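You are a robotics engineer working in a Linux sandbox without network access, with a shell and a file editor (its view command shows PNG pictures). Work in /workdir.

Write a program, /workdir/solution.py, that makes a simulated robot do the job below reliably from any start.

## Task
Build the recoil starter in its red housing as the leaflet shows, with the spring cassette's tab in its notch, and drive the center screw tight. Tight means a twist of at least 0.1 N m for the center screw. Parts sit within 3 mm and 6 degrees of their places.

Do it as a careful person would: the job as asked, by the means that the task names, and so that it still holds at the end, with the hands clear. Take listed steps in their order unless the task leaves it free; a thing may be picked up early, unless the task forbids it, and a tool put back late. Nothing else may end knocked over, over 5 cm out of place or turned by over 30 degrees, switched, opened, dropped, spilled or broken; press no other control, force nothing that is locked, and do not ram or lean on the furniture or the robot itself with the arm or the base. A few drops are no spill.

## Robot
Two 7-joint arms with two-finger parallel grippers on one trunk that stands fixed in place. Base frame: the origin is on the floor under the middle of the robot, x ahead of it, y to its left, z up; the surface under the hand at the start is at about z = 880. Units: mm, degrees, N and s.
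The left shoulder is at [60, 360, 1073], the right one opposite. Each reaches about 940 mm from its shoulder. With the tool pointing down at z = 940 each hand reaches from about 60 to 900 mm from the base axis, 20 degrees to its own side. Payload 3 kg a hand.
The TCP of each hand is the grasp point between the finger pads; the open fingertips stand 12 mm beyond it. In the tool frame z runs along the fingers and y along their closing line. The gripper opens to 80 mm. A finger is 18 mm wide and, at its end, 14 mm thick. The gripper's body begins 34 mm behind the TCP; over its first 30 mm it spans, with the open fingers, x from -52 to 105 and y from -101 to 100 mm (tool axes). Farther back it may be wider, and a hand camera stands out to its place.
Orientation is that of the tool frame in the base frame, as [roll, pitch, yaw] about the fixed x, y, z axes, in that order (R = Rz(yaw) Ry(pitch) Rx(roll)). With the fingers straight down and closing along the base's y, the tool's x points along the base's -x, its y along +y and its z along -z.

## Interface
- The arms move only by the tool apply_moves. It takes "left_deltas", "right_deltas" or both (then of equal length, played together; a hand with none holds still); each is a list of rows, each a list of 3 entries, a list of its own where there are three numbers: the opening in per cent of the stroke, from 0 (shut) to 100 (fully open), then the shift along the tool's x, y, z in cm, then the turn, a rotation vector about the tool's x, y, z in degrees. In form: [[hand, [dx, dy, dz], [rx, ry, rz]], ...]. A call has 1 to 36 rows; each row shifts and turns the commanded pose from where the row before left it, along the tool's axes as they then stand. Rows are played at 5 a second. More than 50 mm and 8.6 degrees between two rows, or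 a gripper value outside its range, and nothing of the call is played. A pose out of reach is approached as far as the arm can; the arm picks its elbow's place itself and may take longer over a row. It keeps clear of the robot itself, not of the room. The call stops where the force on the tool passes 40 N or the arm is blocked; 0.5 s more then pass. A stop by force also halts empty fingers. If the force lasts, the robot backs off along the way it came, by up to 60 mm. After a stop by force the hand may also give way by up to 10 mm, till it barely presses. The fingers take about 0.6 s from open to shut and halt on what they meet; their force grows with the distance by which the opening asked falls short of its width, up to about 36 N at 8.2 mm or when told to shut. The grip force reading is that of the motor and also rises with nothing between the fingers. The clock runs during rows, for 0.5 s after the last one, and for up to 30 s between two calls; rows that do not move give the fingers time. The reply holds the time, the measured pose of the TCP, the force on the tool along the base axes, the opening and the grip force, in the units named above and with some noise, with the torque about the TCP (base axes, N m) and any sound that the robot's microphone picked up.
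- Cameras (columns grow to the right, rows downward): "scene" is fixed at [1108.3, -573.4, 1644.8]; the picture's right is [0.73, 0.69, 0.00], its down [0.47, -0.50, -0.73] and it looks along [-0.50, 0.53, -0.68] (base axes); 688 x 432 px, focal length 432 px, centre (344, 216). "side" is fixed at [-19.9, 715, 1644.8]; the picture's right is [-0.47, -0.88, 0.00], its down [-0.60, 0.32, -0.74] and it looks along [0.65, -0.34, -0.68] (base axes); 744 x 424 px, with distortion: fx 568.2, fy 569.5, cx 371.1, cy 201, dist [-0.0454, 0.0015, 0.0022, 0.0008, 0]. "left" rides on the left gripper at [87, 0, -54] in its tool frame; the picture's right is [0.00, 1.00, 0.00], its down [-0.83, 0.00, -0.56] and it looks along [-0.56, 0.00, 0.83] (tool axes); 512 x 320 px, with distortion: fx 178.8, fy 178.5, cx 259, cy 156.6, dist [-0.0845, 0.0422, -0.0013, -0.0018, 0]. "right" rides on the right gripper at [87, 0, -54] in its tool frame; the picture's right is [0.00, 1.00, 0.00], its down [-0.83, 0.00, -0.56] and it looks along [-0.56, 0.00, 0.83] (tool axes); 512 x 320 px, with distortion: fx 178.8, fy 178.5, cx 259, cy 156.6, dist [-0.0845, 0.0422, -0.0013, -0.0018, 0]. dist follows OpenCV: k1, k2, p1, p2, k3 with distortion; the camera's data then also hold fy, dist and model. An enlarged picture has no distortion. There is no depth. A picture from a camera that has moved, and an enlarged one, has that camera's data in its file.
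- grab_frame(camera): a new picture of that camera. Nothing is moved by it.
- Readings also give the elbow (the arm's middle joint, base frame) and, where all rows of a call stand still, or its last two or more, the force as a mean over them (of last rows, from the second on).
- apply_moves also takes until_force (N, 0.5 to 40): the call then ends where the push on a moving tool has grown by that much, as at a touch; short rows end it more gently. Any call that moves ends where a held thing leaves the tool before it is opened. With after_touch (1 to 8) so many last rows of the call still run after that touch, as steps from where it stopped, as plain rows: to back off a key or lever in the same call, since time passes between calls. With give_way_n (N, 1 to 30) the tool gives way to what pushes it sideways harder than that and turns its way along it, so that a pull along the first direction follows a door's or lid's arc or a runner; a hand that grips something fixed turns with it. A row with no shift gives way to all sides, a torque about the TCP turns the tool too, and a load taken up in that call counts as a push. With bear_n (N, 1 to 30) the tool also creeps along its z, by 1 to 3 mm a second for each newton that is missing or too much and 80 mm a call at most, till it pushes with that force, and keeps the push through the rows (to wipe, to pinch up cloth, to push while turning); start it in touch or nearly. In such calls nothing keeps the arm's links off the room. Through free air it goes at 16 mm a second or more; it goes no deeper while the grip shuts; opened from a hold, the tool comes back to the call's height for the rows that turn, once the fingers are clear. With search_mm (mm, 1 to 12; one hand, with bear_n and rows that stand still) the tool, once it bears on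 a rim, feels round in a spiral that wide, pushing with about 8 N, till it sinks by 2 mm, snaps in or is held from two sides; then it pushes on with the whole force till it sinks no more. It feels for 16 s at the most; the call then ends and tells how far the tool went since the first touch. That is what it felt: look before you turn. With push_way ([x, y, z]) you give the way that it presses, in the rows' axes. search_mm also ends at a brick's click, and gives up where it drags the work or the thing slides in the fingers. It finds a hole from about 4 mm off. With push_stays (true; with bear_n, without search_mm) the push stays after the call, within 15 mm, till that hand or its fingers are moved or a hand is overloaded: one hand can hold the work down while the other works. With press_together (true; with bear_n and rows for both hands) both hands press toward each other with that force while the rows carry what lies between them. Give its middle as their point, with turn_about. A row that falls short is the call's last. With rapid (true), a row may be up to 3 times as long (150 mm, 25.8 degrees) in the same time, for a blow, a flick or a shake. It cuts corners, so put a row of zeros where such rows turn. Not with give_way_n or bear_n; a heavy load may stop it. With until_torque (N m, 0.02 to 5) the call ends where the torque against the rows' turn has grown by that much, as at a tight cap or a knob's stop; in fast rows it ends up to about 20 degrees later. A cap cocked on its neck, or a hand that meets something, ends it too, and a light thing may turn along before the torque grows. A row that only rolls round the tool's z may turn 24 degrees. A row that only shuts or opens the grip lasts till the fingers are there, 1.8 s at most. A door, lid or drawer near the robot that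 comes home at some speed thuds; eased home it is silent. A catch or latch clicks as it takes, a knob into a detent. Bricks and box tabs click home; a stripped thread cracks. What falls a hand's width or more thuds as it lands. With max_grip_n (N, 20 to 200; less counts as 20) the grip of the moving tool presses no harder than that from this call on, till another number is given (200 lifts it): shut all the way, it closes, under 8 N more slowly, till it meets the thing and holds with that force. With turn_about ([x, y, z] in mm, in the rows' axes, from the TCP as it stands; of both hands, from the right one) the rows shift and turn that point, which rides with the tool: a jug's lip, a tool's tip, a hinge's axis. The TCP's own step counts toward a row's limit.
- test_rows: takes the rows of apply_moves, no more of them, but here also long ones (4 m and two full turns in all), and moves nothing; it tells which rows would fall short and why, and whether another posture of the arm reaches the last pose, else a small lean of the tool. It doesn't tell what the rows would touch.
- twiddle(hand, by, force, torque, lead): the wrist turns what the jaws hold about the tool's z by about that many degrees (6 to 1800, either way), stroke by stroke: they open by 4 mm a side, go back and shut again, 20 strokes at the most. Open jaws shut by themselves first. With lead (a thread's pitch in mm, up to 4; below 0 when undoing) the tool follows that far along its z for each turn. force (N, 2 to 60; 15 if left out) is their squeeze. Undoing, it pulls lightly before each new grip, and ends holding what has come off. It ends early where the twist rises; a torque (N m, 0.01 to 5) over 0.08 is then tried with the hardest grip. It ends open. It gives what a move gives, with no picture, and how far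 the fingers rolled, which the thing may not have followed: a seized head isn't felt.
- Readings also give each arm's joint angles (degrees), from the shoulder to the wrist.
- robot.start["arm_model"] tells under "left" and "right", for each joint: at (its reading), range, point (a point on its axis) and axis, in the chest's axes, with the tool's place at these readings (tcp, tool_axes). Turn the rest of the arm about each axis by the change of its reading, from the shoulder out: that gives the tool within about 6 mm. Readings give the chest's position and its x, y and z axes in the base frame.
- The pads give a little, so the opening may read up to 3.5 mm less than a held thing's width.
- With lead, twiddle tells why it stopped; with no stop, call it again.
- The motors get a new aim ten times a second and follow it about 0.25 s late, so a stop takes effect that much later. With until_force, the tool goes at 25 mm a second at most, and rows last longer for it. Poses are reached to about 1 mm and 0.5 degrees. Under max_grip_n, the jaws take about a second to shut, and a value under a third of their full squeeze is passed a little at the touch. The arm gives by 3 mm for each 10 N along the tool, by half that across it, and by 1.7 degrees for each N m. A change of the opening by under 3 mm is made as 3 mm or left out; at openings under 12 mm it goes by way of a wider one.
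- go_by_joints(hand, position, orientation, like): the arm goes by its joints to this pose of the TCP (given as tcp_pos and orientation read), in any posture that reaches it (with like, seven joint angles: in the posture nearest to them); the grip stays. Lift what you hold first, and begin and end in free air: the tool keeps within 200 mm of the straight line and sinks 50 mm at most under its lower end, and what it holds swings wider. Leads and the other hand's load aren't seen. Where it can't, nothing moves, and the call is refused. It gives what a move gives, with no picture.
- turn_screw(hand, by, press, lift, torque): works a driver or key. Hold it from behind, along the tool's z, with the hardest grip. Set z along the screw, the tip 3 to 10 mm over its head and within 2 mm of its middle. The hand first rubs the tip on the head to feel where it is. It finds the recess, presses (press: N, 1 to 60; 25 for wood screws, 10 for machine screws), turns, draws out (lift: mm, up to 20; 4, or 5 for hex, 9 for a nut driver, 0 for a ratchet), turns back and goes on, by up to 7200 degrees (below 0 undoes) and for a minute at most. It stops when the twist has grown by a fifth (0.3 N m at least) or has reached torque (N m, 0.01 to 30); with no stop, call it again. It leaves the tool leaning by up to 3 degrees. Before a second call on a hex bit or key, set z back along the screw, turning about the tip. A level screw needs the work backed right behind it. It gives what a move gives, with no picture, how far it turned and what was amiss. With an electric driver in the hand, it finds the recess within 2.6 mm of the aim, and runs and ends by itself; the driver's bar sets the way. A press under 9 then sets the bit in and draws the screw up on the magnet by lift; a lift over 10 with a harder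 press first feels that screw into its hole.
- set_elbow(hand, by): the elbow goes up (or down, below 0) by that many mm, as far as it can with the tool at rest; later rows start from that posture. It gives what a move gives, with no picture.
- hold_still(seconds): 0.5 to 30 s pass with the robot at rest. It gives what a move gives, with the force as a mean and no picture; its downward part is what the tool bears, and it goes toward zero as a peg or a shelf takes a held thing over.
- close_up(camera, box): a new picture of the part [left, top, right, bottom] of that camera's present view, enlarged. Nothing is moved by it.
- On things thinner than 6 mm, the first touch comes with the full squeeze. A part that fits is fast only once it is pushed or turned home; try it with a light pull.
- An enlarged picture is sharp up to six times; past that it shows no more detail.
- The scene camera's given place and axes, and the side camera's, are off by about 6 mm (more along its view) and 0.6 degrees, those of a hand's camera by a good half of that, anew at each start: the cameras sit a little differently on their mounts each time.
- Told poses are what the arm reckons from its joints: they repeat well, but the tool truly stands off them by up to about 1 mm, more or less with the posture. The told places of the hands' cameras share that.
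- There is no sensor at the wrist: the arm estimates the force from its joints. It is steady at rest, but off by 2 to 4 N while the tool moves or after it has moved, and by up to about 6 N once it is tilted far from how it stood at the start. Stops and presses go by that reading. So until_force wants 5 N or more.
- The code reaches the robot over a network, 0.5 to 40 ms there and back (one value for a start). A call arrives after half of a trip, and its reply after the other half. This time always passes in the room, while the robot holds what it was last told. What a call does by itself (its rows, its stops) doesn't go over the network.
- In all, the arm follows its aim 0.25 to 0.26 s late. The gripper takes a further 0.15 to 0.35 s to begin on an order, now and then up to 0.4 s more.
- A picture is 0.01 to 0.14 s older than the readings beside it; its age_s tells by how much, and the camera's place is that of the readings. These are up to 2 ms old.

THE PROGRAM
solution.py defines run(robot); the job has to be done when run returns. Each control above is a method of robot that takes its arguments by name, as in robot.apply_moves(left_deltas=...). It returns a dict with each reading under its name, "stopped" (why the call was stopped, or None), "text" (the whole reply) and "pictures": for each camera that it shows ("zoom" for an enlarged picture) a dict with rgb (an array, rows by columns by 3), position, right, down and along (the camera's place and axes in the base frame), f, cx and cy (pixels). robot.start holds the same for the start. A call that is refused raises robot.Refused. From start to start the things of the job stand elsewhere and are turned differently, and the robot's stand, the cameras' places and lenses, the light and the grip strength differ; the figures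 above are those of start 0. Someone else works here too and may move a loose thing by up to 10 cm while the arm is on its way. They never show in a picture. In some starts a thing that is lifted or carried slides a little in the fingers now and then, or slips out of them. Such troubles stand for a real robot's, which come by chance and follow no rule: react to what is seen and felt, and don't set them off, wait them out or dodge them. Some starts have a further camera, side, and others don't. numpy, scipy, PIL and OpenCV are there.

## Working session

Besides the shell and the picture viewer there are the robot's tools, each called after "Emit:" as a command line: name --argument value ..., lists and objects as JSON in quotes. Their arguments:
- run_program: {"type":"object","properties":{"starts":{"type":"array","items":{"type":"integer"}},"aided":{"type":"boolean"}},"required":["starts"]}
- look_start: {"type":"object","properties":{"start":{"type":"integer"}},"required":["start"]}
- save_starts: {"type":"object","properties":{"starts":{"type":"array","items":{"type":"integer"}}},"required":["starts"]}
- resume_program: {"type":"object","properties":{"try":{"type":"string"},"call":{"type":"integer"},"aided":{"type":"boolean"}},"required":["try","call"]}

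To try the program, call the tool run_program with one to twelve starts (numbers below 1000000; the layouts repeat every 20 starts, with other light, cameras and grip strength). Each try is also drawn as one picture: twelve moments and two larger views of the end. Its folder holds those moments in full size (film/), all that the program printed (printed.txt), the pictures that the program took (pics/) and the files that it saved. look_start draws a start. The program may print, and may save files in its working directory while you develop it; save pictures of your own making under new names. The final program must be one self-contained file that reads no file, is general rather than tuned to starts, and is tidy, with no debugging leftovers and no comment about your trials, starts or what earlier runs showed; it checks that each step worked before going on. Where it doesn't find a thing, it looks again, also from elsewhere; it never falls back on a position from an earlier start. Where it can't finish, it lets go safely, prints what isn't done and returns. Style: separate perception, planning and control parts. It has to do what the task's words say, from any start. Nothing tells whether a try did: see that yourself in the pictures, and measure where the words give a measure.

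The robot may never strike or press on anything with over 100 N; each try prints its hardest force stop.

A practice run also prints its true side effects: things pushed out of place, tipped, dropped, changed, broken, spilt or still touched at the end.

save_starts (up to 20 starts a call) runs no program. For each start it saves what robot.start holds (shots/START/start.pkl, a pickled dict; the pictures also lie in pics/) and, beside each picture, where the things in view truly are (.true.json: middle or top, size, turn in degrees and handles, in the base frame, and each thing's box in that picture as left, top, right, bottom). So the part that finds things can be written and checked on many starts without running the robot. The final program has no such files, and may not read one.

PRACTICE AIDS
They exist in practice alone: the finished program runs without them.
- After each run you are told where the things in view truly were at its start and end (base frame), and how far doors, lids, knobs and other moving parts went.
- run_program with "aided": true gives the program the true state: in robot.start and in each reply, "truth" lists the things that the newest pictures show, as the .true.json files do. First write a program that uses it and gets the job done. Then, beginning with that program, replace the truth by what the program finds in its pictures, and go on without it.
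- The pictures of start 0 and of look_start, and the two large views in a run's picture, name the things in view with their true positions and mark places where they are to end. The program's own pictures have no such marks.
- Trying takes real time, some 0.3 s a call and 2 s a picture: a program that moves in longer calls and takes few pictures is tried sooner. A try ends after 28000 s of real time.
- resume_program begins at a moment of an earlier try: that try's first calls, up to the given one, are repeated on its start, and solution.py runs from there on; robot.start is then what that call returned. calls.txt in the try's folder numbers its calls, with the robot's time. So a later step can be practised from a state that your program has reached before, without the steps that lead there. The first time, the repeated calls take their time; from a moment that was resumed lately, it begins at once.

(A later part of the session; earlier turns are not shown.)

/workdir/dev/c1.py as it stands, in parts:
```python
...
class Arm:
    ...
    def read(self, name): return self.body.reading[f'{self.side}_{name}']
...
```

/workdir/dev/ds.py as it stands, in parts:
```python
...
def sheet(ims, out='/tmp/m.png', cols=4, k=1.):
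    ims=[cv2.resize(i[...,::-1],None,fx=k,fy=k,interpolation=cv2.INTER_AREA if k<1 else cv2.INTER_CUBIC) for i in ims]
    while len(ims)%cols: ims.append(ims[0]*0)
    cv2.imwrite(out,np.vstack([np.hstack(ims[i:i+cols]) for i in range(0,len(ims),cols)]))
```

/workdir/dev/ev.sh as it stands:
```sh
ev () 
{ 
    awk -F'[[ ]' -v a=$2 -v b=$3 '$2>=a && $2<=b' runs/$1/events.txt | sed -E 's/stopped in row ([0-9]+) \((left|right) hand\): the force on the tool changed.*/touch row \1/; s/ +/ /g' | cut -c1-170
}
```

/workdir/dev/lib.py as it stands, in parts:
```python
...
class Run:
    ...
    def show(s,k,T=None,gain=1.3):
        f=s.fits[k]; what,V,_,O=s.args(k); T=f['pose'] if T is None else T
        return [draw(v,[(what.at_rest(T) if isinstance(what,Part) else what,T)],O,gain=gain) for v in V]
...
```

Emit:
run_program --starts '[156,163,164,165,166,167,168,169,170,171,172,173]'

```text
start 156: the program ran to its end; ended at 966 s after 593 calls; force stops 0; side effects: none; picture: runs/069_start156/film.png
truly, at the start (base frame, mm): spring cassette middle [785.0, 268.0, 894.0], turned -35.0 degrees; rope reel middle [768.0, 162.0, 902.0], turned -70.0 degrees; starter pawl middle [772.0, -172.0, 902.0], turned -90.0 degrees; starter pawl middle [772.0, -220.0, 902.0], turned -90.0 degrees; friction collar middle [838.0, -210.0, 894.0], turned -90.0 degrees; friction plate middle [840.0, -300.0, 894.0], turned -90.0 degrees; center screw middle [768.0, -270.0, 902.0], turned -90.0 degrees; cross screwdriver middle [694.0, -248.0, 904.0], turned -90.0 degrees; starter housing middle [777.0, -1.0, 915.0], turned -90.0 degrees; starter job board middle [768.0, -20.0, 903.0], turned -90.0 degrees; tire inflator pressure dial middle [922.0,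 5.0, 940.0], turned to 0.0 degrees (shut 0.0, open 120.0); tire inflator start button middle [929.0, -50.0, 928.0], slid to -0.0 (shut 0.0, open 4.0); maple block middle [770.0, -590.0, 915.0], turned 100.0 degrees; ball pressurizer cap middle [1100.0, 220.0, 1107.0], turned 90.0 degrees; tennis ball middle [1100.0, 220.0, 1059.0], turned -170.0 degrees
truly, at the end (base frame, mm): spring cassette middle [764.0, -20.0, 899.0], turned -90.0 degrees; rope reel middle [768.0, -20.0, 917.0], turned -91.0 degrees; starter pawl middle [767.0, -1.0, 927.0], turned 89.0 degrees; starter pawl middle [770.0, -39.0, 927.0], turned -91.0 degrees; friction collar middle [768.0, -20.0, 932.0], turned -1.0 degrees; friction plate middle [769.0, -20.0, 943.0], turned -90.0 degrees; center screw middle [768.0, -20.0, 943.0], turned -169.0 degrees; cross screwdriver middle [699.0, -242.0, 904.0], turned -87.0 degrees; starter leaflet middle [662.0, 635.0, 1013.0], turned -70.0 degrees; maple block middle [770.0, -590.0, 915.0], turned 100.0 degrees; starter job board middle [768.0, -20.0, 903.0], turned -90.0 degrees; starter housing middle [777.0, -1.0, 915.0], turned -90.0 degrees
truly, parts that move: tire inflator pressure dial turns from 0 (shut) to 120 (open) degrees: 0 at the start, 0 to 0 on the way, 0 at the end; tire inflator start button slides from 0 (shut) to 4 (open) mm: -0 at the start, -0 to -0 on the way, -0 at the end; measuring drawer slides from 0 (shut) to 352 (open) mm: 0 at the start, 0 to 0 on the way, 0 at the end; locks drawer slides from 0 (shut) to 352 (open) mm: 0 at the start, 0 to 0 on the way, 0 at the end
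[444 736s] Trying again: the screwdriver has slid too far in the fingers.
[500 813s] Trying again: the screwdriver has slid too far in the fingers.
[592 962s] The starter is built and its screw is tight.

start 163: the program ran to its end; ended at 781 s after 468 calls; force stops 0; side effects: none; picture: runs/069_start163/film.png
truly, at the start (base frame, mm): spring cassette middle [785.0, 268.0, 894.0], turned -35.0 degrees; rope reel middle [768.0, 162.0, 902.0], turned -70.0 degrees; starter pawl middle [772.0, -172.0, 902.0], turned -90.0 degrees; starter pawl middle [772.0, -220.0, 902.0], turned -90.0 degrees; friction collar middle [838.0, -210.0, 894.0], turned -90.0 degrees; friction plate middle [840.0, -300.0, 894.0], turned -90.0 degrees; cross screwdriver middle [694.0, -248.0, 904.0], turned -90.0 degrees; starter housing middle [777.0, -1.0, 915.0], turned -90.0 degrees; starter job board middle [768.0, -20.0, 903.0], turned -90.0 degrees
truly, at the end (base frame, mm): spring cassette middle [763.0, -20.0, 899.0], turned -90.0 degrees; rope reel middle [768.0, -20.0, 917.0], turned -92.0 degrees; starter pawl middle [769.0, -39.0, 927.0], turned -93.0 degrees; starter pawl middle [766.0, -1.0, 927.0], turned 89.0 degrees; friction collar middle [768.0, -20.0, 932.0], turned -99.0 degrees; friction plate middle [768.0, -20.0, 943.0], turned -92.0 degrees; cross screwdriver middle [693.0, -247.0, 904.0], turned -90.0 degrees; starter leaflet middle [636.0, 622.0, 1013.0], turned -59.0 degrees; maple block middle [770.0, -590.0, 915.0], turned 100.0 degrees; starter job board middle [768.0, -20.0, 903.0], turned -90.0 degrees; starter housing middle [777.0, -1.0, 915.0], turned -90.0 degrees
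truly, parts that move: measuring drawer slides from 0 (shut) to 352 (open) mm: 0 at the start, 0 to 0 on the way, 0 at the end; spanners drawer slides from 0 (shut) to 352 (open) mm: 0 at the start, 0 to 0 on the way, 0 at the end; tire inflator pressure dial turns from 0 (shut) to 120 (open) degrees: 0 at the start, 0 to 0 on the way, 0 at the end; tire inflator start button slides from 0 (shut) to 4 (open) mm: -0 at the start, -0 to -0 on the way, -0 at the end; locks drawer slides from 0 (shut) to 352 (open) mm: 0 at the start, 0 to 0 on the way, 0 at the end; bronze bushing slides from 0 (shut) to 17 (open) mm: 0 at the start, 0 to 0 on the way, 0 at the end
[160 230s] Trying again: the friction collar is no longer where it was.
[467 777s] The starter is built and its screw is tight.

start 164: the program ran to its end; ended at 787 s after 473 calls; force stops 0; side effects: none; picture: runs/069_start164/film.png
truly, at the start (base frame, mm): spring cassette middle [785.0, 268.0, 894.0], turned -35.0 degrees; rope reel middle [768.0, 162.0, 902.0], turned -70.0 degrees; starter pawl middle [772.0, -172.0, 902.0], turned -90.0 degrees; starter pawl middle [772.0, -220.0, 902.0], turned -90.0 degrees; friction collar middle [838.0, -210.0, 894.0], turned -90.0 degrees; friction plate middle [840.0, -300.0, 894.0], turned -90.0 degrees; center screw middle [768.0, -270.0, 902.0], turned -90.0 degrees; cross screwdriver middle [694.0, -248.0, 904.0], turned -90.0 degrees; starter housing middle [777.0, -1.0, 915.0], turned -90.0 degrees
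truly, at the end (base frame, mm): spring cassette middle [763.0, -19.0, 899.0], turned -91.0 degrees; rope reel middle [768.0, -20.0, 917.0], turned -91.0 degrees; starter pawl middle [770.0, -39.0, 927.0], turned -91.0 degrees; starter pawl middle [766.0, -1.0, 927.0], turned 90.0 degrees; friction collar middle [768.0, -20.0, 932.0], turned 22.0 degrees; friction plate middle [768.0, -20.0, 943.0], turned -92.0 degrees; center screw middle [768.0, -20.0, 943.0], turned -167.0 degrees; cross screwdriver middle [693.0, -248.0, 904.0], turned -91.0 degrees; starter leaflet middle [703.0, 628.0, 1013.0], turned -78.0 degrees; maple block middle [770.0, -590.0, 915.0], turned 100.0 degrees; starter job board middle [768.0, -20.0, 903.0], turned -90.0 degrees; starter housing middle [777.0, -1.0, 915.0], turned -91.0 degrees
truly, parts that move: measuring drawer slides from 0 (shut) to 352 (open) mm: 0 at the start, 0 to 0 on the way, 0 at the end; spanners drawer slides from 0 (shut) to 352 (open) mm: 0 at the start, 0 to 0 on the way, 0 at the end; tire inflator pressure dial turns from 0 (shut) to 120 (open) degrees: 0 at the start, 0 to 0 on the way, 0 at the end; tire inflator start button slides from 0 (shut) to 4 (open) mm: -0 at the start, -0 to -0 on the way, -0 at the end; locks drawer slides from 0 (shut) to 352 (open) mm: 0 at the start, 0 to 0 on the way, 0 at the end
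[287 398s] Trying again: the center screw slipped out of the fingers.
[472 783s] The starter is built and its screw is tight.

start 165: the program ran to its end; ended at 753 s after 436 calls; force stops 0; side effects: none; picture: runs/069_start165/film.png
truly, at the start (base frame, mm): spring cassette middle [785.0, 268.0, 894.0], turned -35.0 degrees; rope reel middle [768.0, 162.0, 902.0], turned -70.0 degrees; starter pawl middle [772.0, -172.0, 902.0], turned -90.0 degrees; starter pawl middle [772.0, -220.0, 902.0], turned -90.0 degrees; friction collar middle [838.0, -210.0, 894.0], turned -90.0 degrees; friction plate middle [840.0, -300.0, 894.0], turned -90.0 degrees; center screw middle [768.0, -270.0, 902.0], turned -90.0 degrees; cross screwdriver middle [694.0, -248.0, 904.0], turned -90.0 degrees; maple block middle [770.0, -590.0, 915.0], turned 100.0 degrees
truly, at the end (base frame, mm): spring cassette middle [763.0, -21.0, 899.0], turned -91.0 degrees; rope reel middle [768.0, -20.0, 917.0], turned -91.0 degrees; starter pawl middle [770.0, -39.0, 927.0], turned -91.0 degrees; starter pawl middle [766.0, -1.0, 927.0], turned 89.0 degrees; friction collar middle [768.0, -20.0, 932.0], turned -120.0 degrees; friction plate middle [768.0, -20.0, 943.0], turned -91.0 degrees; cross screwdriver middle [695.0, -247.0, 904.0], turned -90.0 degrees; starter leaflet middle [622.0, 631.0, 1013.0], turned -78.0 degrees; maple block middle [770.0, -590.0, 915.0], turned 100.0 degrees; starter job board middle [768.0, -20.0, 903.0], turned -90.0 degrees; starter housing middle [777.0, -1.0, 915.0], turned -91.0 degrees
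truly, parts that move: measuring drawer slides from 0 (shut) to 352 (open) mm: 0 at the start, 0 to 0 on the way, 0 at the end; spanners drawer slides from 0 (shut) to 352 (open) mm: 0 at the start, 0 to 0 on the way, 0 at the end; tire inflator pressure dial turns from 0 (shut) to 120 (open) degrees: 0 at the start, 0 to 0 on the way, 0 at the end; tire inflator start button slides from 0 (shut) to 4 (open) mm: -0 at the start, -0 to -0 on the way, -0 at the end; locks drawer slides from 0 (shut) to 352 (open) mm: 0 at the start, 0 to 0 on the way, 0 at the end
[435 750s] The starter is built and its screw is tight.

start 166: the program ran to its end; ended at 1378 s after 893 calls; force stops 0; side effects: none; picture: runs/069_start166/film.png
truly, at the start (base frame, mm): spring cassette middle [785.0, 268.0, 894.0], turned -35.0 degrees; rope reel middle [768.0, 162.0, 902.0], turned -70.0 degrees; starter pawl middle [772.0, -172.0, 902.0], turned -90.0 degrees; starter pawl middle [772.0, -220.0, 902.0], turned -90.0 degrees; friction collar middle [838.0, -210.0, 894.0], turned -90.0 degrees; friction plate middle [840.0, -300.0, 894.0], turned -90.0 degrees; center screw middle [768.0, -270.0, 902.0], turned -90.0 degrees; cross screwdriver middle [694.0, -248.0, 904.0], turned -90.0 degrees; starter housing middle [777.0, -1.0, 915.0], turned -90.0 degrees; starter job board middle [768.0, -20.0, 903.0], turned -90.0 degrees
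truly, at the end (base frame, mm): spring cassette middle [764.0, -20.0, 899.0], turned -91.0 degrees; rope reel middle [769.0, -19.0, 917.0], turned -92.0 degrees; starter pawl middle [767.0, -1.0, 927.0], turned 89.0 degrees; starter pawl middle [771.0, -39.0, 927.0], turned -92.0 degrees; friction collar middle [769.0, -20.0, 932.0], turned -1.0 degrees; friction plate middle [768.0, -19.0, 943.0], turned -76.0 degrees; center screw middle [768.0, -20.0, 943.0], turned -158.0 degrees; cross screwdriver middle [696.0, -247.0, 904.0], turned -89.0 degrees; starter leaflet middle [682.0, 620.0, 1013.0], turned -78.0 degrees; maple block middle [770.0, -590.0, 915.0], turned 100.0 degrees; starter job board middle [768.0, -20.0, 903.0], turned -90.0 degrees; starter housing middle [777.0, -1.0, 915.0], turned -90.0 degrees
truly, parts that move: measuring drawer slides from 0 (shut) to 352 (open) mm: 0 at the start, 0 to 0 on the way, 0 at the end; spanners drawer slides from 0 (shut) to 352 (open) mm: 0 at the start, 0 to 0 on the way, 0 at the end; tire inflator pressure dial turns from 0 (shut) to 120 (open) degrees: 0 at the start, 0 to 0 on the way, 0 at the end; tire inflator start button slides from 0 (shut) to 4 (open) mm: -0 at the start, -0 to -0 on the way, -0 at the end; locks drawer slides from 0 (shut) to 352 (open) mm: 0 at the start, 0 to 0 on the way, 0 at the end
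[185 260s] Trying again: the pawl slipped out of the fingers.
[227 325s] Trying again: the pawl slipped out of the fingers.
[278 407s] Trying again: the pawl slipped out of the fingers.
[319 465s] Trying again: the pawl slipped out of the fingers.
[362 523s] Trying again: the pawl slipped out of the fingers.
[404 578s] Trying again: the pawl slipped out of the fingers.
[445 633s] Trying again: the pawl slipped out of the fingers.
[486 689s] Trying again: the pawl slipped out of the fingers.
[525 740s] Trying again: the pawl slipped out of the fingers.
[568 797s] Trying again: the pawl slipped out of the fingers.
[892 1374s] The starter is built and its screw is tight.

start 167: the program ran to its end; ended at 767 s after 453 calls; force stops 0; side effects: none; picture: runs/069_start167/film.png
truly, at the start (base frame, mm): spring cassette middle [785.0, 268.0, 894.0], turned -35.0 degrees; rope reel middle [768.0, 162.0, 902.0], turned -70.0 degrees; starter pawl middle [772.0, -172.0, 902.0], turned -90.0 degrees; starter pawl middle [772.0, -220.0, 902.0], turned -90.0 degrees; friction collar middle [838.0, -210.0, 894.0], turned -90.0 degrees; friction plate middle [840.0, -300.0, 894.0], turned -90.0 degrees; center screw middle [768.0, -270.0, 902.0], turned -90.0 degrees; starter housing middle [777.0, -1.0, 915.0], turned -90.0 degrees; starter job board middle [768.0, -20.0, 903.0], turned -90.0 degrees; cross screwdriver middle [694.0, -248.0, 904.0], turned -90.0 degrees; tire inflator pressure dial middle [922.0, 5.0, 940.0], turned to 0.0 degrees (shut 0.0, open 120.0); tire inflator start button middle [929.0, -50.0, 928.0], slid to -0.0 (shut 0.0, open 4.0)
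truly, at the end (base frame, mm): spring cassette middle [764.0, -19.0, 899.0], turned -91.0 degrees; rope reel middle [768.0, -19.0, 917.0], turned -91.0 degrees; starter pawl middle [767.0, 0.0, 927.0], turned 89.0 degrees; starter pawl middle [770.0, -38.0, 927.0], turned -91.0 degrees; friction collar middle [768.0, -19.0, 932.0], turned -121.0 degrees; friction plate middle [768.0, -20.0, 943.0], turned -92.0 degrees; center screw middle [768.0, -20.0, 943.0], turned -157.0 degrees; cross screwdriver middle [694.0, -247.0, 904.0], turned -91.0 degrees; starter leaflet middle [713.0, 595.0, 1013.0], turned -70.0 degrees; maple block middle [770.0, -590.0, 915.0], turned 100.0 degrees; starter job board middle [768.0, -20.0, 903.0], turned -90.0 degrees; starter housing middle [777.0, -1.0, 915.0], turned -90.0 degrees
truly, parts that move: tire inflator pressure dial turns from 0 (shut) to 120 (open) degrees: 0 at the start, 0 to 0 on the way, 0 at the end; tire inflator start button slides from 0 (shut) to 4 (open) mm: -0 at the start, -0 to -0 on the way, -0 at the end; measuring drawer slides from 0 (shut) to 352 (open) mm: 0 at the start, 0 to 0 on the way, 0 at the end; spanners drawer slides from 0 (shut) to 352 (open) mm: 0 at the start, 0 to 0 on the way, 0 at the end; locks drawer slides from 0 (shut) to 352 (open) mm: 0 at the start, 0 to 0 on the way, 0 at the end
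[452 763s] The starter is built and its screw is tight.

start 168: the program ran to its end; ended at 869 s after 530 calls; force stops 0; side effects: none; picture: runs/069_start168/film.png
truly, at the start (base frame, mm): spring cassette middle [785.0, 268.0, 894.0], turned -35.0 degrees; rope reel middle [768.0, 162.0, 902.0], turned -70.0 degrees; starter pawl middle [772.0, -172.0, 902.0], turned -90.0 degrees; starter pawl middle [772.0, -220.0, 902.0], turned -90.0 degrees; friction collar middle [838.0, -210.0, 894.0], turned -90.0 degrees; friction plate middle [840.0, -300.0, 894.0], turned -90.0 degrees; center screw middle [768.0, -270.0, 902.0], turned -90.0 degrees; cross screwdriver middle [694.0, -248.0, 904.0], turned -90.0 degrees; starter housing middle [777.0, -1.0, 915.0], turned -90.0 degrees; starter job board middle [768.0, -20.0, 903.0], turned -90.0 degrees; tire inflator pressure dial middle [922.0, 5.0, 940.0], turned to 0.0 degrees (shut 0.0, open 120.0); maple block middle [770.0, -590.0, 915.0], turned 100.0 degrees; tire inflator air chuck middle [990.0, -130.0, 1022.0], turned -90.0 degrees; tire inflator hose middle [991.0, -254.0, 942.0]; tire inflator start button middle [929.0, -50.0, 928.0], slid to -0.0 (shut 0.0, open 4.0)
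truly, at the end (base frame, mm): spring cassette middle [763.0, -19.0, 899.0], turned -91.0 degrees; rope reel middle [769.0, -20.0, 917.0], turned -91.0 degrees; starter pawl middle [767.0, -2.0, 927.0], turned 90.0 degrees; starter pawl middle [771.0, -39.0, 927.0], turned -91.0 degrees; friction collar middle [768.0, -20.0, 932.0], turned -150.0 degrees; friction plate middle [768.0, -20.0, 943.0], turned -68.0 degrees; center screw middle [768.0, -20.0, 943.0], turned -160.0 degrees; cross screwdriver middle [692.0, -247.0, 904.0], turned -90.0 degrees; starter leaflet middle [646.0, 645.0, 1013.0], turned -71.0 degrees; maple block middle [770.0, -590.0, 915.0], turned 100.0 degrees; starter job board middle [768.0, -20.0, 903.0], turned -90.0 degrees; starter housing middle [777.0, -1.0, 915.0], turned -91.0 degrees
truly, parts that move: tire inflator pressure dial turns from 0 (shut) to 120 (open) degrees: 0 at the start, 0 to 0 on the way, 0 at the end; tire inflator start button slides from 0 (shut) to 4 (open) mm: -0 at the start, -0 to -0 on the way, -0 at the end; measuring drawer slides from 0 (shut) to 352 (open) mm: 0 at the start, 0 to 0 on the way, 0 at the end; spanners drawer slides from 0 (shut) to 352 (open) mm: 0 at the start, 0 to 0 on the way, 0 at the end; locks drawer slides from 0 (shut) to 352 (open) mm: 0 at the start, 0 to 0 on the way, 0 at the end
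[133 197s] Trying again: the friction collar is no longer where it was.
[272 381s] Trying again: the friction plate slipped out of the fingers.
[357 488s] Trying again: the center screw slipped out of the fingers.
[529 865s] The starter is built and its screw is tight.

start 169: the program ran to its end; ended at 926 s after 549 calls; force stops 0; side effects: none; picture: runs/069_start169/film.png
truly, at the start (base frame, mm): spring cassette middle [785.0, 268.0, 894.0], turned -35.0 degrees; rope reel middle [768.0, 162.0, 902.0], turned -70.0 degrees; starter pawl middle [772.0, -172.0, 902.0], turned -90.0 degrees; starter pawl middle [772.0, -220.0, 902.0], turned -90.0 degrees; friction collar middle [838.0, -210.0, 894.0], turned -90.0 degrees; friction plate middle [840.0, -300.0, 894.0], turned -90.0 degrees; cross screwdriver middle [694.0, -248.0, 904.0], turned -90.0 degrees; starter housing middle [777.0, -1.0, 915.0], turned -90.0 degrees; starter job board middle [768.0, -20.0, 903.0], turned -90.0 degrees; tire inflator pressure dial middle [922.0, 5.0, 940.0], turned to 0.0 degrees (shut 0.0, open 120.0)
truly, at the end (base frame, mm): spring cassette middle [764.0, -20.0, 899.0], turned -90.0 degrees; rope reel middle [768.0, -19.0, 917.0], turned -90.0 degrees; starter pawl middle [767.0, 0.0, 927.0], turned 88.0 degrees; starter pawl middle [771.0, -38.0, 927.0], turned -90.0 degrees; friction collar middle [769.0, -20.0, 932.0], turned -121.0 degrees; friction plate middle [768.0, -19.0, 943.0], turned -92.0 degrees; cross screwdriver middle [695.0, -249.0, 904.0], turned -90.0 degrees; starter leaflet middle [636.0, 615.0, 1013.0], turned -55.0 degrees; maple block middle [770.0, -590.0, 915.0], turned 100.0 degrees; starter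 job board middle [768.0, -20.0, 903.0], turned -90.0 degrees; starter housing middle [777.0, -1.0, 915.0], turned -90.0 degrees
truly, parts that move: tire inflator pressure dial turns from 0 (shut) to 120 (open) degrees: 0 at the start, 0 to 0 on the way, 0 at the end; measuring drawer slides from 0 (shut) to 352 (open) mm: 0 at the start, 0 to 0 on the way, 0 at the end; spanners drawer slides from 0 (shut) to 352 (open) mm: 0 at the start, 0 to 0 on the way, 0 at the end; tire inflator start button slides from 0 (shut) to 4 (open) mm: -0 at the start, -0 to -0 on the way, -0 at the end; locks drawer slides from 0 (shut) to 352 (open) mm: 0 at the start, 0 to 0 on the way, 0 at the end; bronze bushing slides from 0 (shut) to 17 (open) mm: 0 at the start, 0 to 0 on the way, 0 at the end
[187 275s] Trying again: the pawl slipped out of the fingers.
[218 323s] Trying again: the pawl is no longer where it was.
[548 922s] The starter is built and its screw is tight.

start 170: the program ran to its end; ended at 767 s after 453 calls; force stops 0; side effects: none; picture: runs/069_start170/film.png
truly, at the start (base frame, mm): spring cassette middle [785.0, 268.0, 894.0], turned -35.0 degrees; rope reel middle [768.0, 162.0, 902.0], turned -70.0 degrees; starter pawl middle [772.0, -172.0, 902.0], turned -90.0 degrees; starter pawl middle [772.0, -220.0, 902.0], turned -90.0 degrees; friction collar middle [838.0, -210.0, 894.0], turned -90.0 degrees; friction plate middle [840.0, -300.0, 894.0], turned -90.0 degrees; cross screwdriver middle [694.0, -248.0, 904.0], turned -90.0 degrees; starter housing middle [777.0, -1.0, 915.0], turned -90.0 degrees; starter job board middle [768.0, -20.0, 903.0], turned -90.0 degrees; maple block middle [770.0, -590.0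, 915.0], turned 100.0 degrees
truly, at the end (base frame, mm): spring cassette middle [764.0, -20.0, 899.0], turned -90.0 degrees; rope reel middle [768.0, -20.0, 917.0], turned -91.0 degrees; starter pawl middle [766.0, -1.0, 927.0], turned 89.0 degrees; starter pawl middle [770.0, -39.0, 927.0], turned -91.0 degrees; friction collar middle [768.0, -20.0, 932.0], turned -121.0 degrees; friction plate middle [768.0, -20.0, 943.0], turned -92.0 degrees; cross screwdriver middle [693.0, -247.0, 904.0], turned -90.0 degrees; starter leaflet middle [673.0, 630.0, 1013.0], turned -63.0 degrees; maple block middle [770.0, -590.0, 915.0], turned 100.0 degrees; starter job board middle [768.0, -20.0, 903.0], turned -90.0 degrees; starter housing middle [777.0, -1.0, 915.0], turned -90.0 degrees
truly, parts that move: measuring drawer slides from 0 (shut) to 352 (open) mm: 0 at the start, 0 to 0 on the way, 0 at the end; spanners drawer slides from 0 (shut) to 352 (open) mm: 0 at the start, 0 to 0 on the way, 0 at the end; tire inflator pressure dial turns from 0 (shut) to 120 (open) degrees: 0 at the start, 0 to 0 on the way, 0 at the end; tire inflator start button slides from 0 (shut) to 4 (open) mm: -0 at the start, -0 to -0 on the way, -0 at the end; locks drawer slides from 0 (shut) to 352 (open) mm: 0 at the start, 0 to 0 on the way, 0 at the end; bronze bushing slides from 0 (shut) to 17 (open) mm: 0 at the start, 0 to 0 on the way, 0 at the end
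[452 764s] The starter is built and its screw is tight.

start 171: the program ran to its end; ended at 822 s after 487 calls; force stops 0; side effects: none; picture: runs/069_start171/film.png
truly, at the start (base frame, mm): spring cassette middle [785.0, 268.0, 894.0], turned -35.0 degrees; rope reel middle [768.0, 162.0, 902.0], turned -70.0 degrees; starter pawl middle [772.0, -172.0, 902.0], turned -90.0 degrees; starter pawl middle [772.0, -220.0, 902.0], turned -90.0 degrees; friction collar middle [838.0, -210.0, 894.0], turned -90.0 degrees; friction plate middle [840.0, -300.0, 894.0], turned -90.0 degrees; cross screwdriver middle [694.0, -248.0, 904.0], turned -90.0 degrees; maple block middle [770.0, -590.0, 915.0], turned 100.0 degrees; starter housing middle [777.0, -1.0, 915.0], turned -90.0 degrees; starter job board middle [768.0, -20.0, 903.0], turned -90.0 degrees
truly, at the end (base frame, mm): spring cassette middle [764.0, -20.0, 899.0], turned -91.0 degrees; rope reel middle [769.0, -20.0, 917.0], turned -91.0 degrees; starter pawl middle [771.0, -40.0, 927.0], turned -92.0 degrees; starter pawl middle [767.0, -1.0, 927.0], turned 90.0 degrees; friction collar middle [769.0, -20.0, 932.0], turned -1.0 degrees; friction plate middle [768.0, -20.0, 943.0], turned -92.0 degrees; cross screwdriver middle [696.0, -249.0, 904.0], turned -90.0 degrees; starter leaflet middle [706.0, 621.0, 1013.0], turned -73.0 degrees; maple block middle [770.0, -590.0, 915.0], turned 100.0 degrees; starter job board middle [769.0, -20.0, 903.0], turned -90.0 degrees; starter housing middle [777.0, -1.0, 915.0], turned -90.0 degrees
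truly, parts that move: measuring drawer slides from 0 (shut) to 352 (open) mm: 0 at the start, 0 to 0 on the way, 0 at the end; spanners drawer slides from 0 (shut) to 352 (open) mm: 0 at the start, 0 to 0 on the way, 0 at the end; tire inflator pressure dial turns from 0 (shut) to 120 (open) degrees: 0 at the start, 0 to 0 on the way, 0 at the end; tire inflator start button slides from 0 (shut) to 4 (open) mm: -0 at the start, -0 to -0 on the way, -0 at the end; locks drawer slides from 0 (shut) to 352 (open) mm: 0 at the start, 0 to 0 on the way, 0 at the end; bronze bushing slides from 0 (shut) to 17 (open) mm: 0 at the start, 0 to 0 on the way, 0 at the end
[66 95s] Trying again: the spring cassette is no longer where it was.
[486 818s] The starter is built and its screw is tight.

start 172: the program ran to its end; ended at 751 s after 431 calls; force stops 0; side effects: none; picture: runs/069_start172/film.png
truly, at the start (base frame, mm): spring cassette middle [785.0, 268.0, 894.0], turned -35.0 degrees; rope reel middle [768.0, 162.0, 902.0], turned -70.0 degrees; starter pawl middle [772.0, -172.0, 902.0], turned -90.0 degrees; starter pawl middle [772.0, -220.0, 902.0], turned -90.0 degrees; friction collar middle [838.0, -210.0, 894.0], turned -90.0 degrees; friction plate middle [840.0, -300.0, 894.0], turned -90.0 degrees; center screw middle [768.0, -270.0, 902.0], turned -90.0 degrees; cross screwdriver middle [694.0, -248.0, 904.0], turned -90.0 degrees
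truly, at the end (base frame, mm): spring cassette middle [764.0, -21.0, 899.0], turned -91.0 degrees; rope reel middle [769.0, -20.0, 917.0], turned -92.0 degrees; starter pawl middle [767.0, -1.0, 927.0], turned 89.0 degrees; starter pawl middle [771.0, -39.0, 927.0], turned -90.0 degrees; friction collar middle [769.0, -20.0, 932.0], turned 0.0 degrees; friction plate middle [769.0, -20.0, 943.0], turned -92.0 degrees; center screw middle [769.0, -20.0, 943.0], turned -163.0 degrees; cross screwdriver middle [692.0, -249.0, 904.0], turned -90.0 degrees; starter leaflet middle [698.0, 594.0, 1013.0], turned -66.0 degrees; maple block middle [770.0, -590.0, 915.0], turned 100.0 degrees; starter job board middle [769.0, -20.0, 903.0], turned -90.0 degrees; starter housing middle [778.0, -1.0, 915.0], turned -90.0 degrees
truly, parts that move: measuring drawer slides from 0 (shut) to 352 (open) mm: 0 at the start, 0 to 0 on the way, 0 at the end; spanners drawer slides from 0 (shut) to 352 (open) mm: 0 at the start, 0 to 0 on the way, 0 at the end; tire inflator pressure dial turns from 0 (shut) to 120 (open) degrees: 0 at the start, 0 to 0 on the way, 0 at the end; tire inflator start button slides from 0 (shut) to 4 (open) mm: -0 at the start, -0 to -0 on the way, -0 at the end; locks drawer slides from 0 (shut) to 352 (open) mm: 0 at the start, 0 to 0 on the way, 0 at the end
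[430 747s] The starter is built and its screw is tight.

start 173: the program ran to its end; ended at 740 s after 440 calls; force stops 0; side effects: none; picture: runs/069_start173/film.png
truly, at the start (base frame, mm): spring cassette middle [785.0, 268.0, 894.0], turned -35.0 degrees; rope reel middle [768.0, 162.0, 902.0], turned -70.0 degrees; starter pawl middle [772.0, -172.0, 902.0], turned -90.0 degrees; starter pawl middle [772.0, -220.0, 902.0], turned -90.0 degrees; friction collar middle [838.0, -210.0, 894.0], turned -90.0 degrees; friction plate middle [840.0, -300.0, 894.0], turned -90.0 degrees; center screw middle [768.0, -270.0, 902.0], turned -90.0 degrees; cross screwdriver middle [694.0, -248.0, 904.0], turned -90.0 degrees; starter housing middle [777.0, -1.0, 915.0], turned -90.0 degrees; starter job board middle [768.0, -20.0, 903.0], turned -90.0 degrees; tire inflator pressure dial middle [922.0, 5.0, 940.0], turned to 0.0 degrees (shut 0.0, open 120.0); starter leaflet middle [688.0, 592.0, 1013.0], turned -67.0 degrees
truly, at the end (base frame, mm): spring cassette middle [763.0, -19.0, 899.0], turned -90.0 degrees; rope reel middle [768.0, -19.0, 917.0], turned -91.0 degrees; starter pawl middle [766.0, -1.0, 927.0], turned 90.0 degrees; starter pawl middle [770.0, -38.0, 927.0], turned -91.0 degrees; friction collar middle [768.0, -20.0, 932.0], turned -121.0 degrees; friction plate middle [768.0, -20.0, 943.0], turned -92.0 degrees; center screw middle [768.0, -20.0, 943.0], turned -165.0 degrees; cross screwdriver middle [692.0, -248.0, 904.0], turned -90.0 degrees; starter leaflet middle [688.0, 592.0, 1013.0], turned -67.0 degrees; maple block middle [770.0, -590.0, 915.0], turned 100.0 degrees; starter job board middle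 [768.0, -20.0, 903.0], turned -90.0 degrees; starter housing middle [777.0, -1.0, 915.0], turned -91.0 degrees
truly, parts that move: tire inflator pressure dial turns from 0 (shut) to 120 (open) degrees: 0 at the start, 0 to 0 on the way, 0 at the end; measuring drawer slides from 0 (shut) to 352 (open) mm: 0 at the start, 0 to 0 on the way, 0 at the end; spanners drawer slides from 0 (shut) to 352 (open) mm: 0 at the start, 0 to 0 on the way, 0 at the end; tire inflator start button slides from 0 (shut) to 4 (open) mm: -0 at the start, -0 to -0 on the way, -0 at the end; locks drawer slides from 0 (shut) to 352 (open) mm: 0 at the start, 0 to 0 on the way, 0 at the end
[439 736s] The starter is built and its screw is tight.
```

```bash
cd /workdir; . dev/ev.sh; ev 069_start166 170 325 | cut -c1-230 | grep -v "settled"
```

```text
[172 243s] #31 track pawl* close_on sup 0.99 [761.0, -171.8, 901.0, -0.2, -0.1, -0.0] d [-1. -0.1 -0.6 -0.2 -0.1 0.4] 0.1s
[181 254s] grip 29.2 20.9
[182 255s] TAKEN pawl right [ 34. 45. -27. 77. 20. 63. 104.] tilt 0.0
[184 259s] ! apply_moves ['stopped in row 12 (right hand): the held thing left the tool; the commanded pose is now the measured one']
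[185 260s] PRINT Trying again: the pawl slipped out of the fingers.
[191 268s] #32 track rim follow_board sup 0.93 [768.4, -19.7, 888.3, -0.1, -0.0, 0.2] d [ 0.3 -0.2 0.4 -0.1 -0. 0.5] 0.2s
[194 271s] #33 track housing align sup 0.92 [768.5, -19.4, 888.4, -0.1, 0.0, -0.1] d [ 0.1 -0.5 0.4 -0.1 0. -0. ] 0.6s
[197 273s] #34 track housing align sup 0.90 [768.0, -19.9, 888.4, -0.0, 0.1, 0.0] d [-0.4 -1.1 0.5 -0. 0.1 0.1] 0.5s
[197 273s] #35 track rope reel inspect sup 0.89 [768.7, -18.3, 903.1, -0.2, -0.2, 179.2] d [-0. 0. 0. -0.1 -0.1 -0.1] 0.5s
[197 273s] SITS rope reel True [-0.2, -0.6, 0.1, -0.1, 0.1, -0.8]
[200 276s] #36 track housing align sup 0.89 [768.9, -19.5, 888.2, 0.0, 0.0, -0.0] d [ 0.4 -0.6 0.2 0. 0. 0. ] 0.6s
[203 279s] #37 track housing align sup 0.89 [768.1, -19.7, 888.4, -0.1, 0.0, 0.0] d [-0.3 -0.8 0.4 -0.1 0.1 0. ] 0.6s
[203 279s] #38 track friction collar inspect sup 0.81 [768.4, -19.4, 925.8, 0.1, 0.2, 89.6] d [-0. -0.1 0.1 0.1 -0.1 -0. ] 0.4s
[203 279s] SITS friction collar True [-0.5, -0.0, -0.1, 0.2, 0.0, 0.0]
[205 283s] guess pawl 62 [([740.0, -106.0, 894.0], 90, 0.68), ([959.0, -89.0, 871.0], 58, 0.6), ([956.0, -28.0, 874.0], 52, 0.6)] 3.1s
[209 289s] #39 identify pawl examine sup 0.66 [740.5, -105.8, 893.1, 87.7, 23.6, 22.2] d [ 0.9 0.3 -1.3 -0.4 0.8 0.7] 2.8s
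[209 289s] SITS pawl False [35.1, 106.8, -32.5, 30.7, -110.5, -111.0]
[213 296s] #40 identify pawl examine sup 0.67 [740.7, -105.8, 892.6, 87.5, 24.1, 22.1] d [ 0.2 -0. -0.5 -0.2 0.4 0.3] 3.0s
[213 296s] DELIVERY pawl None 0.2s
[213 296s] REMOVAL pawl ('right', np.float64(30.0), [6.9, 8.9, 12.0, 62.9, -79.3, 80.8], 'cost', 34.1, 'goal', [539.3, 9.6, 883.7, 80.8, -47.1, -47.1], 'twist', np.float6
[216 311s] #41 track pawl close_on sup 0.98 [740.7, -104.8, 893.1, 87.6, 23.7, 22.4] d [-0.1 1. 0.4 0.2 -0.4 -0.1] 0.1s
[225 322s] grip 24.8 19.0
[226 324s] ! apply_moves ['stopped in row 5 (right hand): the held thing left the tool; the commanded pose is now the measured one']
[227 325s] PRINT Trying again: the pawl slipped out of the fingers.
[234 333s] #42 track rim follow_board sup 0.96 [768.4, -19.9, 888.5, -0.1, -0.0, 0.2] d [-0.1 0.5 0.6 -0.1 -0. -0. ] 0.2s
[237 335s] #43 track housing align sup 0.92 [768.7, -19.7, 888.7, -0.1, -0.0, -0.1] d [ 0.2 -0.8 0.7 -0.1 0. -0. ] 0.5s
[240 337s] #44 track housing align sup 0.90 [768.1, -19.9, 888.3, -0.0, 0.0, 0.1] d [-0.3 -1.1 0.4 -0. 0.1 0.1] 0.5s
[240 337s] #45 track rope reel inspect sup 0.89 [768.7, -18.3, 903.1, -0.2, -0.1, 179.2] d [ 0. -0. 0. -0. 0. -0.] 0.5s
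[240 337s] SITS rope reel True [-0.3, -0.5, 0.1, -0.1, 0.1, -0.8]
[243 340s] #46 track housing align sup 0.89 [768.6, -19.5, 888.0, -0.1, 0.0, -0.1] d [ 0.1 -0.6 0. -0.1 0.1 -0.1] 0.5s
[246 343s] #47 track housing align sup 0.81 [768.0, -19.7, 888.5, -0.2, 0.1, 0.0] d [-0.4 -0.8 0.5 -0.2 0.2 0. ] 0.5s
[246 343s] #48 track friction collar inspect sup 0.69 [768.3, -19.5, 925.8, -0.2, 1.0, 89.6] d [-0.1 -0.1 -0.1 -0.7 0.3 0. ] 0.3s
[246 343s] SITS friction collar True [-0.6, 0.1, -0.2, 0.5, 0.8, 0.0]
[248 345s] guess pawl 79 [([992.0, -149.0, 882.0], 0, 0.61), ([969.0, -1.0, 863.0], 54, 0.61), ([957.0, -101.0, 874.0], 58, 0.61)] 2.8s
[252 351s] #49 identify pawl examine sup 0.54 [742.4, -100.1, 893.1, 89.6, 10.4, 10.3] d [-1.5 -0.7 6.1 0. 0. 0.4] 2.9s
[256 358s] #50 identify pawl examine sup 0.34 [820.6, -284.8, 898.6, -0.0, -0.0, 4.2] d [-19.2 -12.3 2.7 -0. 0. 167.2] 7.7s
[258 369s] guess pawl 84 [([743.0, -100.0, 891.0], 90, 0.58), ([812.0, -282.0, 920.0], 73, 0.49), ([675.0, 232.0, 882.0], 0, 0.27)] 1.4s
[262 375s] #51 identify pawl examine sup 0.64 [742.6, -100.0, 893.2, 89.5, 10.5, 10.1] d [-0.3 0. 2. -0. 0.3 2.3] 3.1s
[262 375s] SITS pawl False [33.0, 101.0, -32.5, 15.1, -119.9, -120.1]
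[266 382s] #52 identify pawl examine sup 0.63 [742.5, -100.1, 892.8, 89.5, 10.7, 10.2] d [-0.1 -0.1 -0.4 -0. 0.1 0.2] 2.8s
[266 382s] DELIVERY pawl None 0.2s
[266 382s] REMOVAL pawl ('right', np.float64(30.0), [7.3, 8.8, 12.0, 62.7, -78.8, 79.3], 'cost', 33.9, 'goal', [542.1, 10.3, 883.7, 75.1, -59.4, -59.4], 'twist', np.float
[269 394s] #53 track pawl close_on sup 0.97 [742.6, -99.3, 892.8, 89.6, 10.9, 10.3] d [ 0.1 0.8 -0. 0.1 0. 0.1] 0.2s
[276 404s] grip 26.8 18.6
[277 405s] ! apply_moves ['stopped in row 5 (right hand): the held thing left the tool; the commanded pose is now the measured one']
[278 407s] PRINT Trying again: the pawl slipped out of the fingers.
[285 414s] #54 track rim follow_board sup 0.88 [767.9, -19.0, 888.6, 0.0, -0.0, 0.0] d [-1.1 -0. 0.7 0. 0. 0.6] 0.2s
[288 416s] #55 track housing align sup 0.90 [768.2, -18.9, 888.2, -0.1, 0.0, -0.4] d [-0.2 -0.1 0.2 -0.1 0. -0.4] 0.5s
[291 418s] #56 track housing align sup 0.91 [767.8, -19.4, 888.5, -0.0, 0.1, -0.4] d [-0.7 -0.5 0.5 -0. 0.1 -0.3] 0.5s
[291 418s] #57 track rope reel inspect sup 0.89 [768.7, -18.4, 903.1, -0.2, -0.2, 179.2] d [ 0.1 -0.1 -0. 0. -0. 0.1] 0.5s
[291 418s] SITS rope reel True [-0.3, -0.5, 0.1, -0.1, 0.1, -0.8]
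[294 421s] #58 track housing align sup 0.90 [768.1, -18.9, 888.0, -0.1, 0.1, -0.3] d [-0.3 -0.1 0.1 -0.1 0.2 -0.3] 0.5s
[297 424s] #59 track housing align sup 0.87 [767.9, -19.4, 888.4, -0.1, 0.0, -0.2] d [-0.5 -0.5 0.5 -0.1 0. -0.2] 0.5s
[297 424s] #60 track friction collar inspect sup 0.76 [769.0, -18.7, 925.7, 0.0, 0.0, 89.6] d [ 0.7 0.8 -0. 0.8 -0.5 -0. ] 0.4s
[297 424s] SITS friction collar True [0.1, -0.6, -0.2, 0.1, 0.0, -0.0]
[299 427s] guess pawl 101 [([752.0, -101.0, 891.0], 90, 0.65), ([1005.0, -149.0, 871.0], 0, 0.64), ([956.0, -102.0, 875.0], 60, 0.59)] 2.5s
[303 433s] #61 identify pawl examine sup 0.69 [751.6, -100.7, 893.7, 89.9, 6.0, 4.7] d [-0.4 0.1 2.6 -0.1 0.8 0.9] 2.6s
[303 433s] SITS pawl False [24.2, 101.4, -31.9, 9.2, -123.6, -123.9]
[307 440s] #62 identify pawl examine sup 0.70 [751.4, -101.1, 893.3, 89.9, 6.2, 4.9] d [-0.2 -0.4 -0.4 -0. 0. 0.3] 2.6s
[307 440s] DELIVERY pawl None 0.2s
[307 440s] REMOVAL pawl ('right', np.float64(30.0), [8.1, 8.9, 12.3, 66.4, -74.1, 75.1], 'cost', 36.9, 'goal', [543.3, 10.4, 883.7, 72.5, -64.0, -64.0], 'twist', np.float
[310 452s] #63 track pawl close_on sup 0.96 [751.5, -100.4, 892.9, 89.9, 6.0, 4.8] d [ 0.1 0.7 -0.3 0. -0.1 -0.2] 0.1s
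[317 462s] grip 25.0 18.0
[318 464s] ! apply_moves ['stopped in row 5 (right hand): the held thing left the tool; the commanded pose is now the measured one']
[319 465s] PRINT Trying again: the pawl slipped out of the fingers.
```

```bash
cd /workdir; . dev/ev.sh; ev 069_start166 325 640 | grep "REMOVAL\|grip\|close_on\|PRINT\|NUDGE\|DELIV\|TAKEN\|HOMING\|!" | cut -c1-200; cat > /tmp/a.py <<'EOF'
__name__='x'; exec(open('/workdir/dev/lib.py').read())
r=Run('069_start166')
ims=r.show(40)+r.show(41)+r.show(53)+r.show(63)+r.show(62)[:1]
sheet(ims,cols=2)
EOF
OMP_NUM_THREADS=1 python /tmp/a.py; sed -n '/^def pawl_shape/,/^def plate_shape/p' dev/src/b_models.py
```

```text
[348 497s] DELIVERY pawl None 0.2s
[348 497s] REMOVAL pawl ('right', np.float64(30.0), [9.1, 8.8, 12.4, 68.8, -70.2, 70.6], 'cost', 31.0, 'goal', [544.3, 10.4, 883.7, 70.0, -68.2, -68.2], 'twist', np.float
[351 509s] #73 track pawl close_on sup 0.99 [752.8, -100.5, 893.5, 90.1, 1.7, 0.9] d [-0. 0.8 -0.1 0.1 0.2 0.2] 0.1s
[360 520s] grip 24.8 17.4
[361 522s] ! apply_moves ['stopped in row 5 (right hand): the held thing left the tool; the commanded pose is now the measured one']
[362 523s] PRINT Trying again: the pawl slipped out of the fingers.
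[391 553s] DELIVERY pawl None 0.2s
[391 553s] REMOVAL pawl ('right', np.float64(30.0), [7.5, 8.8, 12.1, 63.9, -77.2, 77.7], 'cost', 31.0, 'goal', [542.5, 10.4, 883.7, 74.2, -61.0, -61.0], 'twist', np.float
[394 564s] #83 track pawl close_on sup 1.00 [763.7, -102.6, 893.2, 89.8, 9.2, 8.1] d [ 0. 0.7 -0.5 0. 0.3 -0.1] 0.1s
[402 574s] grip 25.0 16.9
[403 576s] ! apply_moves ['stopped in row 5 (right hand): the held thing left the tool; the commanded pose is now the measured one']
[404 578s] PRINT Trying again: the pawl slipped out of the fingers.
[434 610s] DELIVERY pawl None 0.2s
[434 610s] REMOVAL pawl ('right', np.float64(30.0), [8.7, 8.9, 8.6, 66.7, -73.5, 74.2], 'cost', 30.6, 'goal', [543.4, 10.4, 883.7, 72.1, -64.7, -64.7], 'twist', np.float6
[437 622s] #93 track pawl close_on sup 0.99 [772.9, -103.1, 893.0, 90.0, 5.4, 4.3] d [ 0.2 0.5 -0.3 0.1 0.1 0. ] 0.1s
[443 630s] grip 24.8 16.0
[444 631s] ! apply_moves ['stopped in row 5 (right hand): the held thing left the tool; the commanded pose is now the measured one']
[445 633s] PRINT Trying again: the pawl slipped out of the fingers.
[474 663s] DELIVERY pawl None 0.2s
[474 663s] REMOVAL pawl ('right', np.float64(30.0), [9.1, 8.9, 4.8, 67.9, -72.0, 73.1], 'cost', 33.0, 'goal', [543.8, 10.4, 883.7, 71.3, -66.1, -66.1], 'twist', np.float6
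[477 677s] #103 track pawl close_on sup 0.99 [778.9, -102.9, 893.1, 90.0, 4.1, 2.4] d [-0.2 0.8 -0.2 0.1 0.2 -0.1] 0.1s
[484 686s] grip 24.7 17.0
[485 688s] ! apply_moves ['stopped in row 5 (right hand): the held thing left the tool; the commanded pose is now the measured one']
[486 689s] PRINT Trying again: the pawl slipped out of the fingers.
[515 718s] DELIVERY pawl None 0.2s
[515 718s] REMOVAL pawl ('right', np.float64(30.0), [9.2, 8.9, 12.5, 70.6, -67.9, 69.1], 'cost', 31.2, 'goal', [544.8, 10.3, 883.7, 68.7, -70.2, -70.2], 'twist', np.float
[518 729s] #113 track pawl close_on sup 1.00 [785.2, -101.3, 892.9, 90.0, -0.2, -1.5] d [ 0.5 1.2 -1.1 -0. -0.2 0.1] 0.1s
[523 736s] grip 24.7 17.6
[525 740s] PRINT Trying again: the pawl slipped out of the fingers.
[554 770s] DELIVERY pawl None 0.2s
[554 770s] REMOVAL pawl ('right', np.float64(30.0), [9.6, 9.0, 5.8, 81.4, -46.4, 48.2], 'cost', 41.5, 'goal', [544.5, 10.4, 883.7, 69.6, -68.8, -68.8], 'twist', np.float6
[557 784s] #123 track pawl close_on sup 0.94 [777.2, -101.3, 893.0, 90.0, 0.7, -0.4] d [-0.4 1.2 -0.5 -0. -0.6 -0.4] 0.1s
[566 794s] grip 24.7 18.7
[567 796s] ! apply_moves ['stopped in row 4 (right hand): the held thing left the tool; the commanded pose is now the measured one']
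[568 797s] PRINT Trying again: the pawl slipped out of the fingers.
[597 829s] DELIVERY pawl ('right', 9.1, [15.6, 9.4, 4.5, 89.8, -7.9, -7.9], 'cost', 17.5, 'goal', [543.4, -0.1, 967.0, -6.3, -54.6, -161.1], 'twist', np.float64(17.0), 'O
[600 838s] #133 track pawl close_on sup 1.00 [784.9, -101.3, 893.4, 84.5, -36.5, -36.8] d [ 0.4 1.4 -0.4 0.5 0.5 0.4] 0.1s
[609 849s] grip 8.3 27.9
[610 850s] TAKEN pawl right [ 5. 59. 23. 52. -10. 76. -112.] tilt 90.0
[617 866s] #134 track pawl close_on sup 0.93 [542.3, 0.2, 967.4, -6.2, -54.5, -161.6] d [-0.9 -0.4 0.7 0.1 -0.3 -0.3] 0.1s
[622 872s] grip 29.0 20.9
def pawl_shape(with_pin):
    """The origin is where the pin leaves the body; the blade points along x."""
    heel, pin = Round(4.6, 0, 9.05), Round(3.5, -6.75, 0)
    blade = Prism([(0, -4.6), (24.95, -4.35), (19, 3.5), (0, 4.6)], 0, 9.05)
    edges = [upright(blade, 1, 6), upright(blade, 2, 4)]
    for z, side in ((0, -1), (9.05, 1)):
        edges += [circle(4.6, z, 10, (1, side), arc=(90, 270)), outline(blade, z, side, 1.9, (0, 1, 2))]
    if with_pin:
        return Shape([heel, blade, pin], edges + [circle(3.5, -6.75, 14, (1, -1))], [(heel, 6), (pin, 6)])
    return Shape([heel, blade], edges, [(heel, 6)])


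def plate_shape():
```

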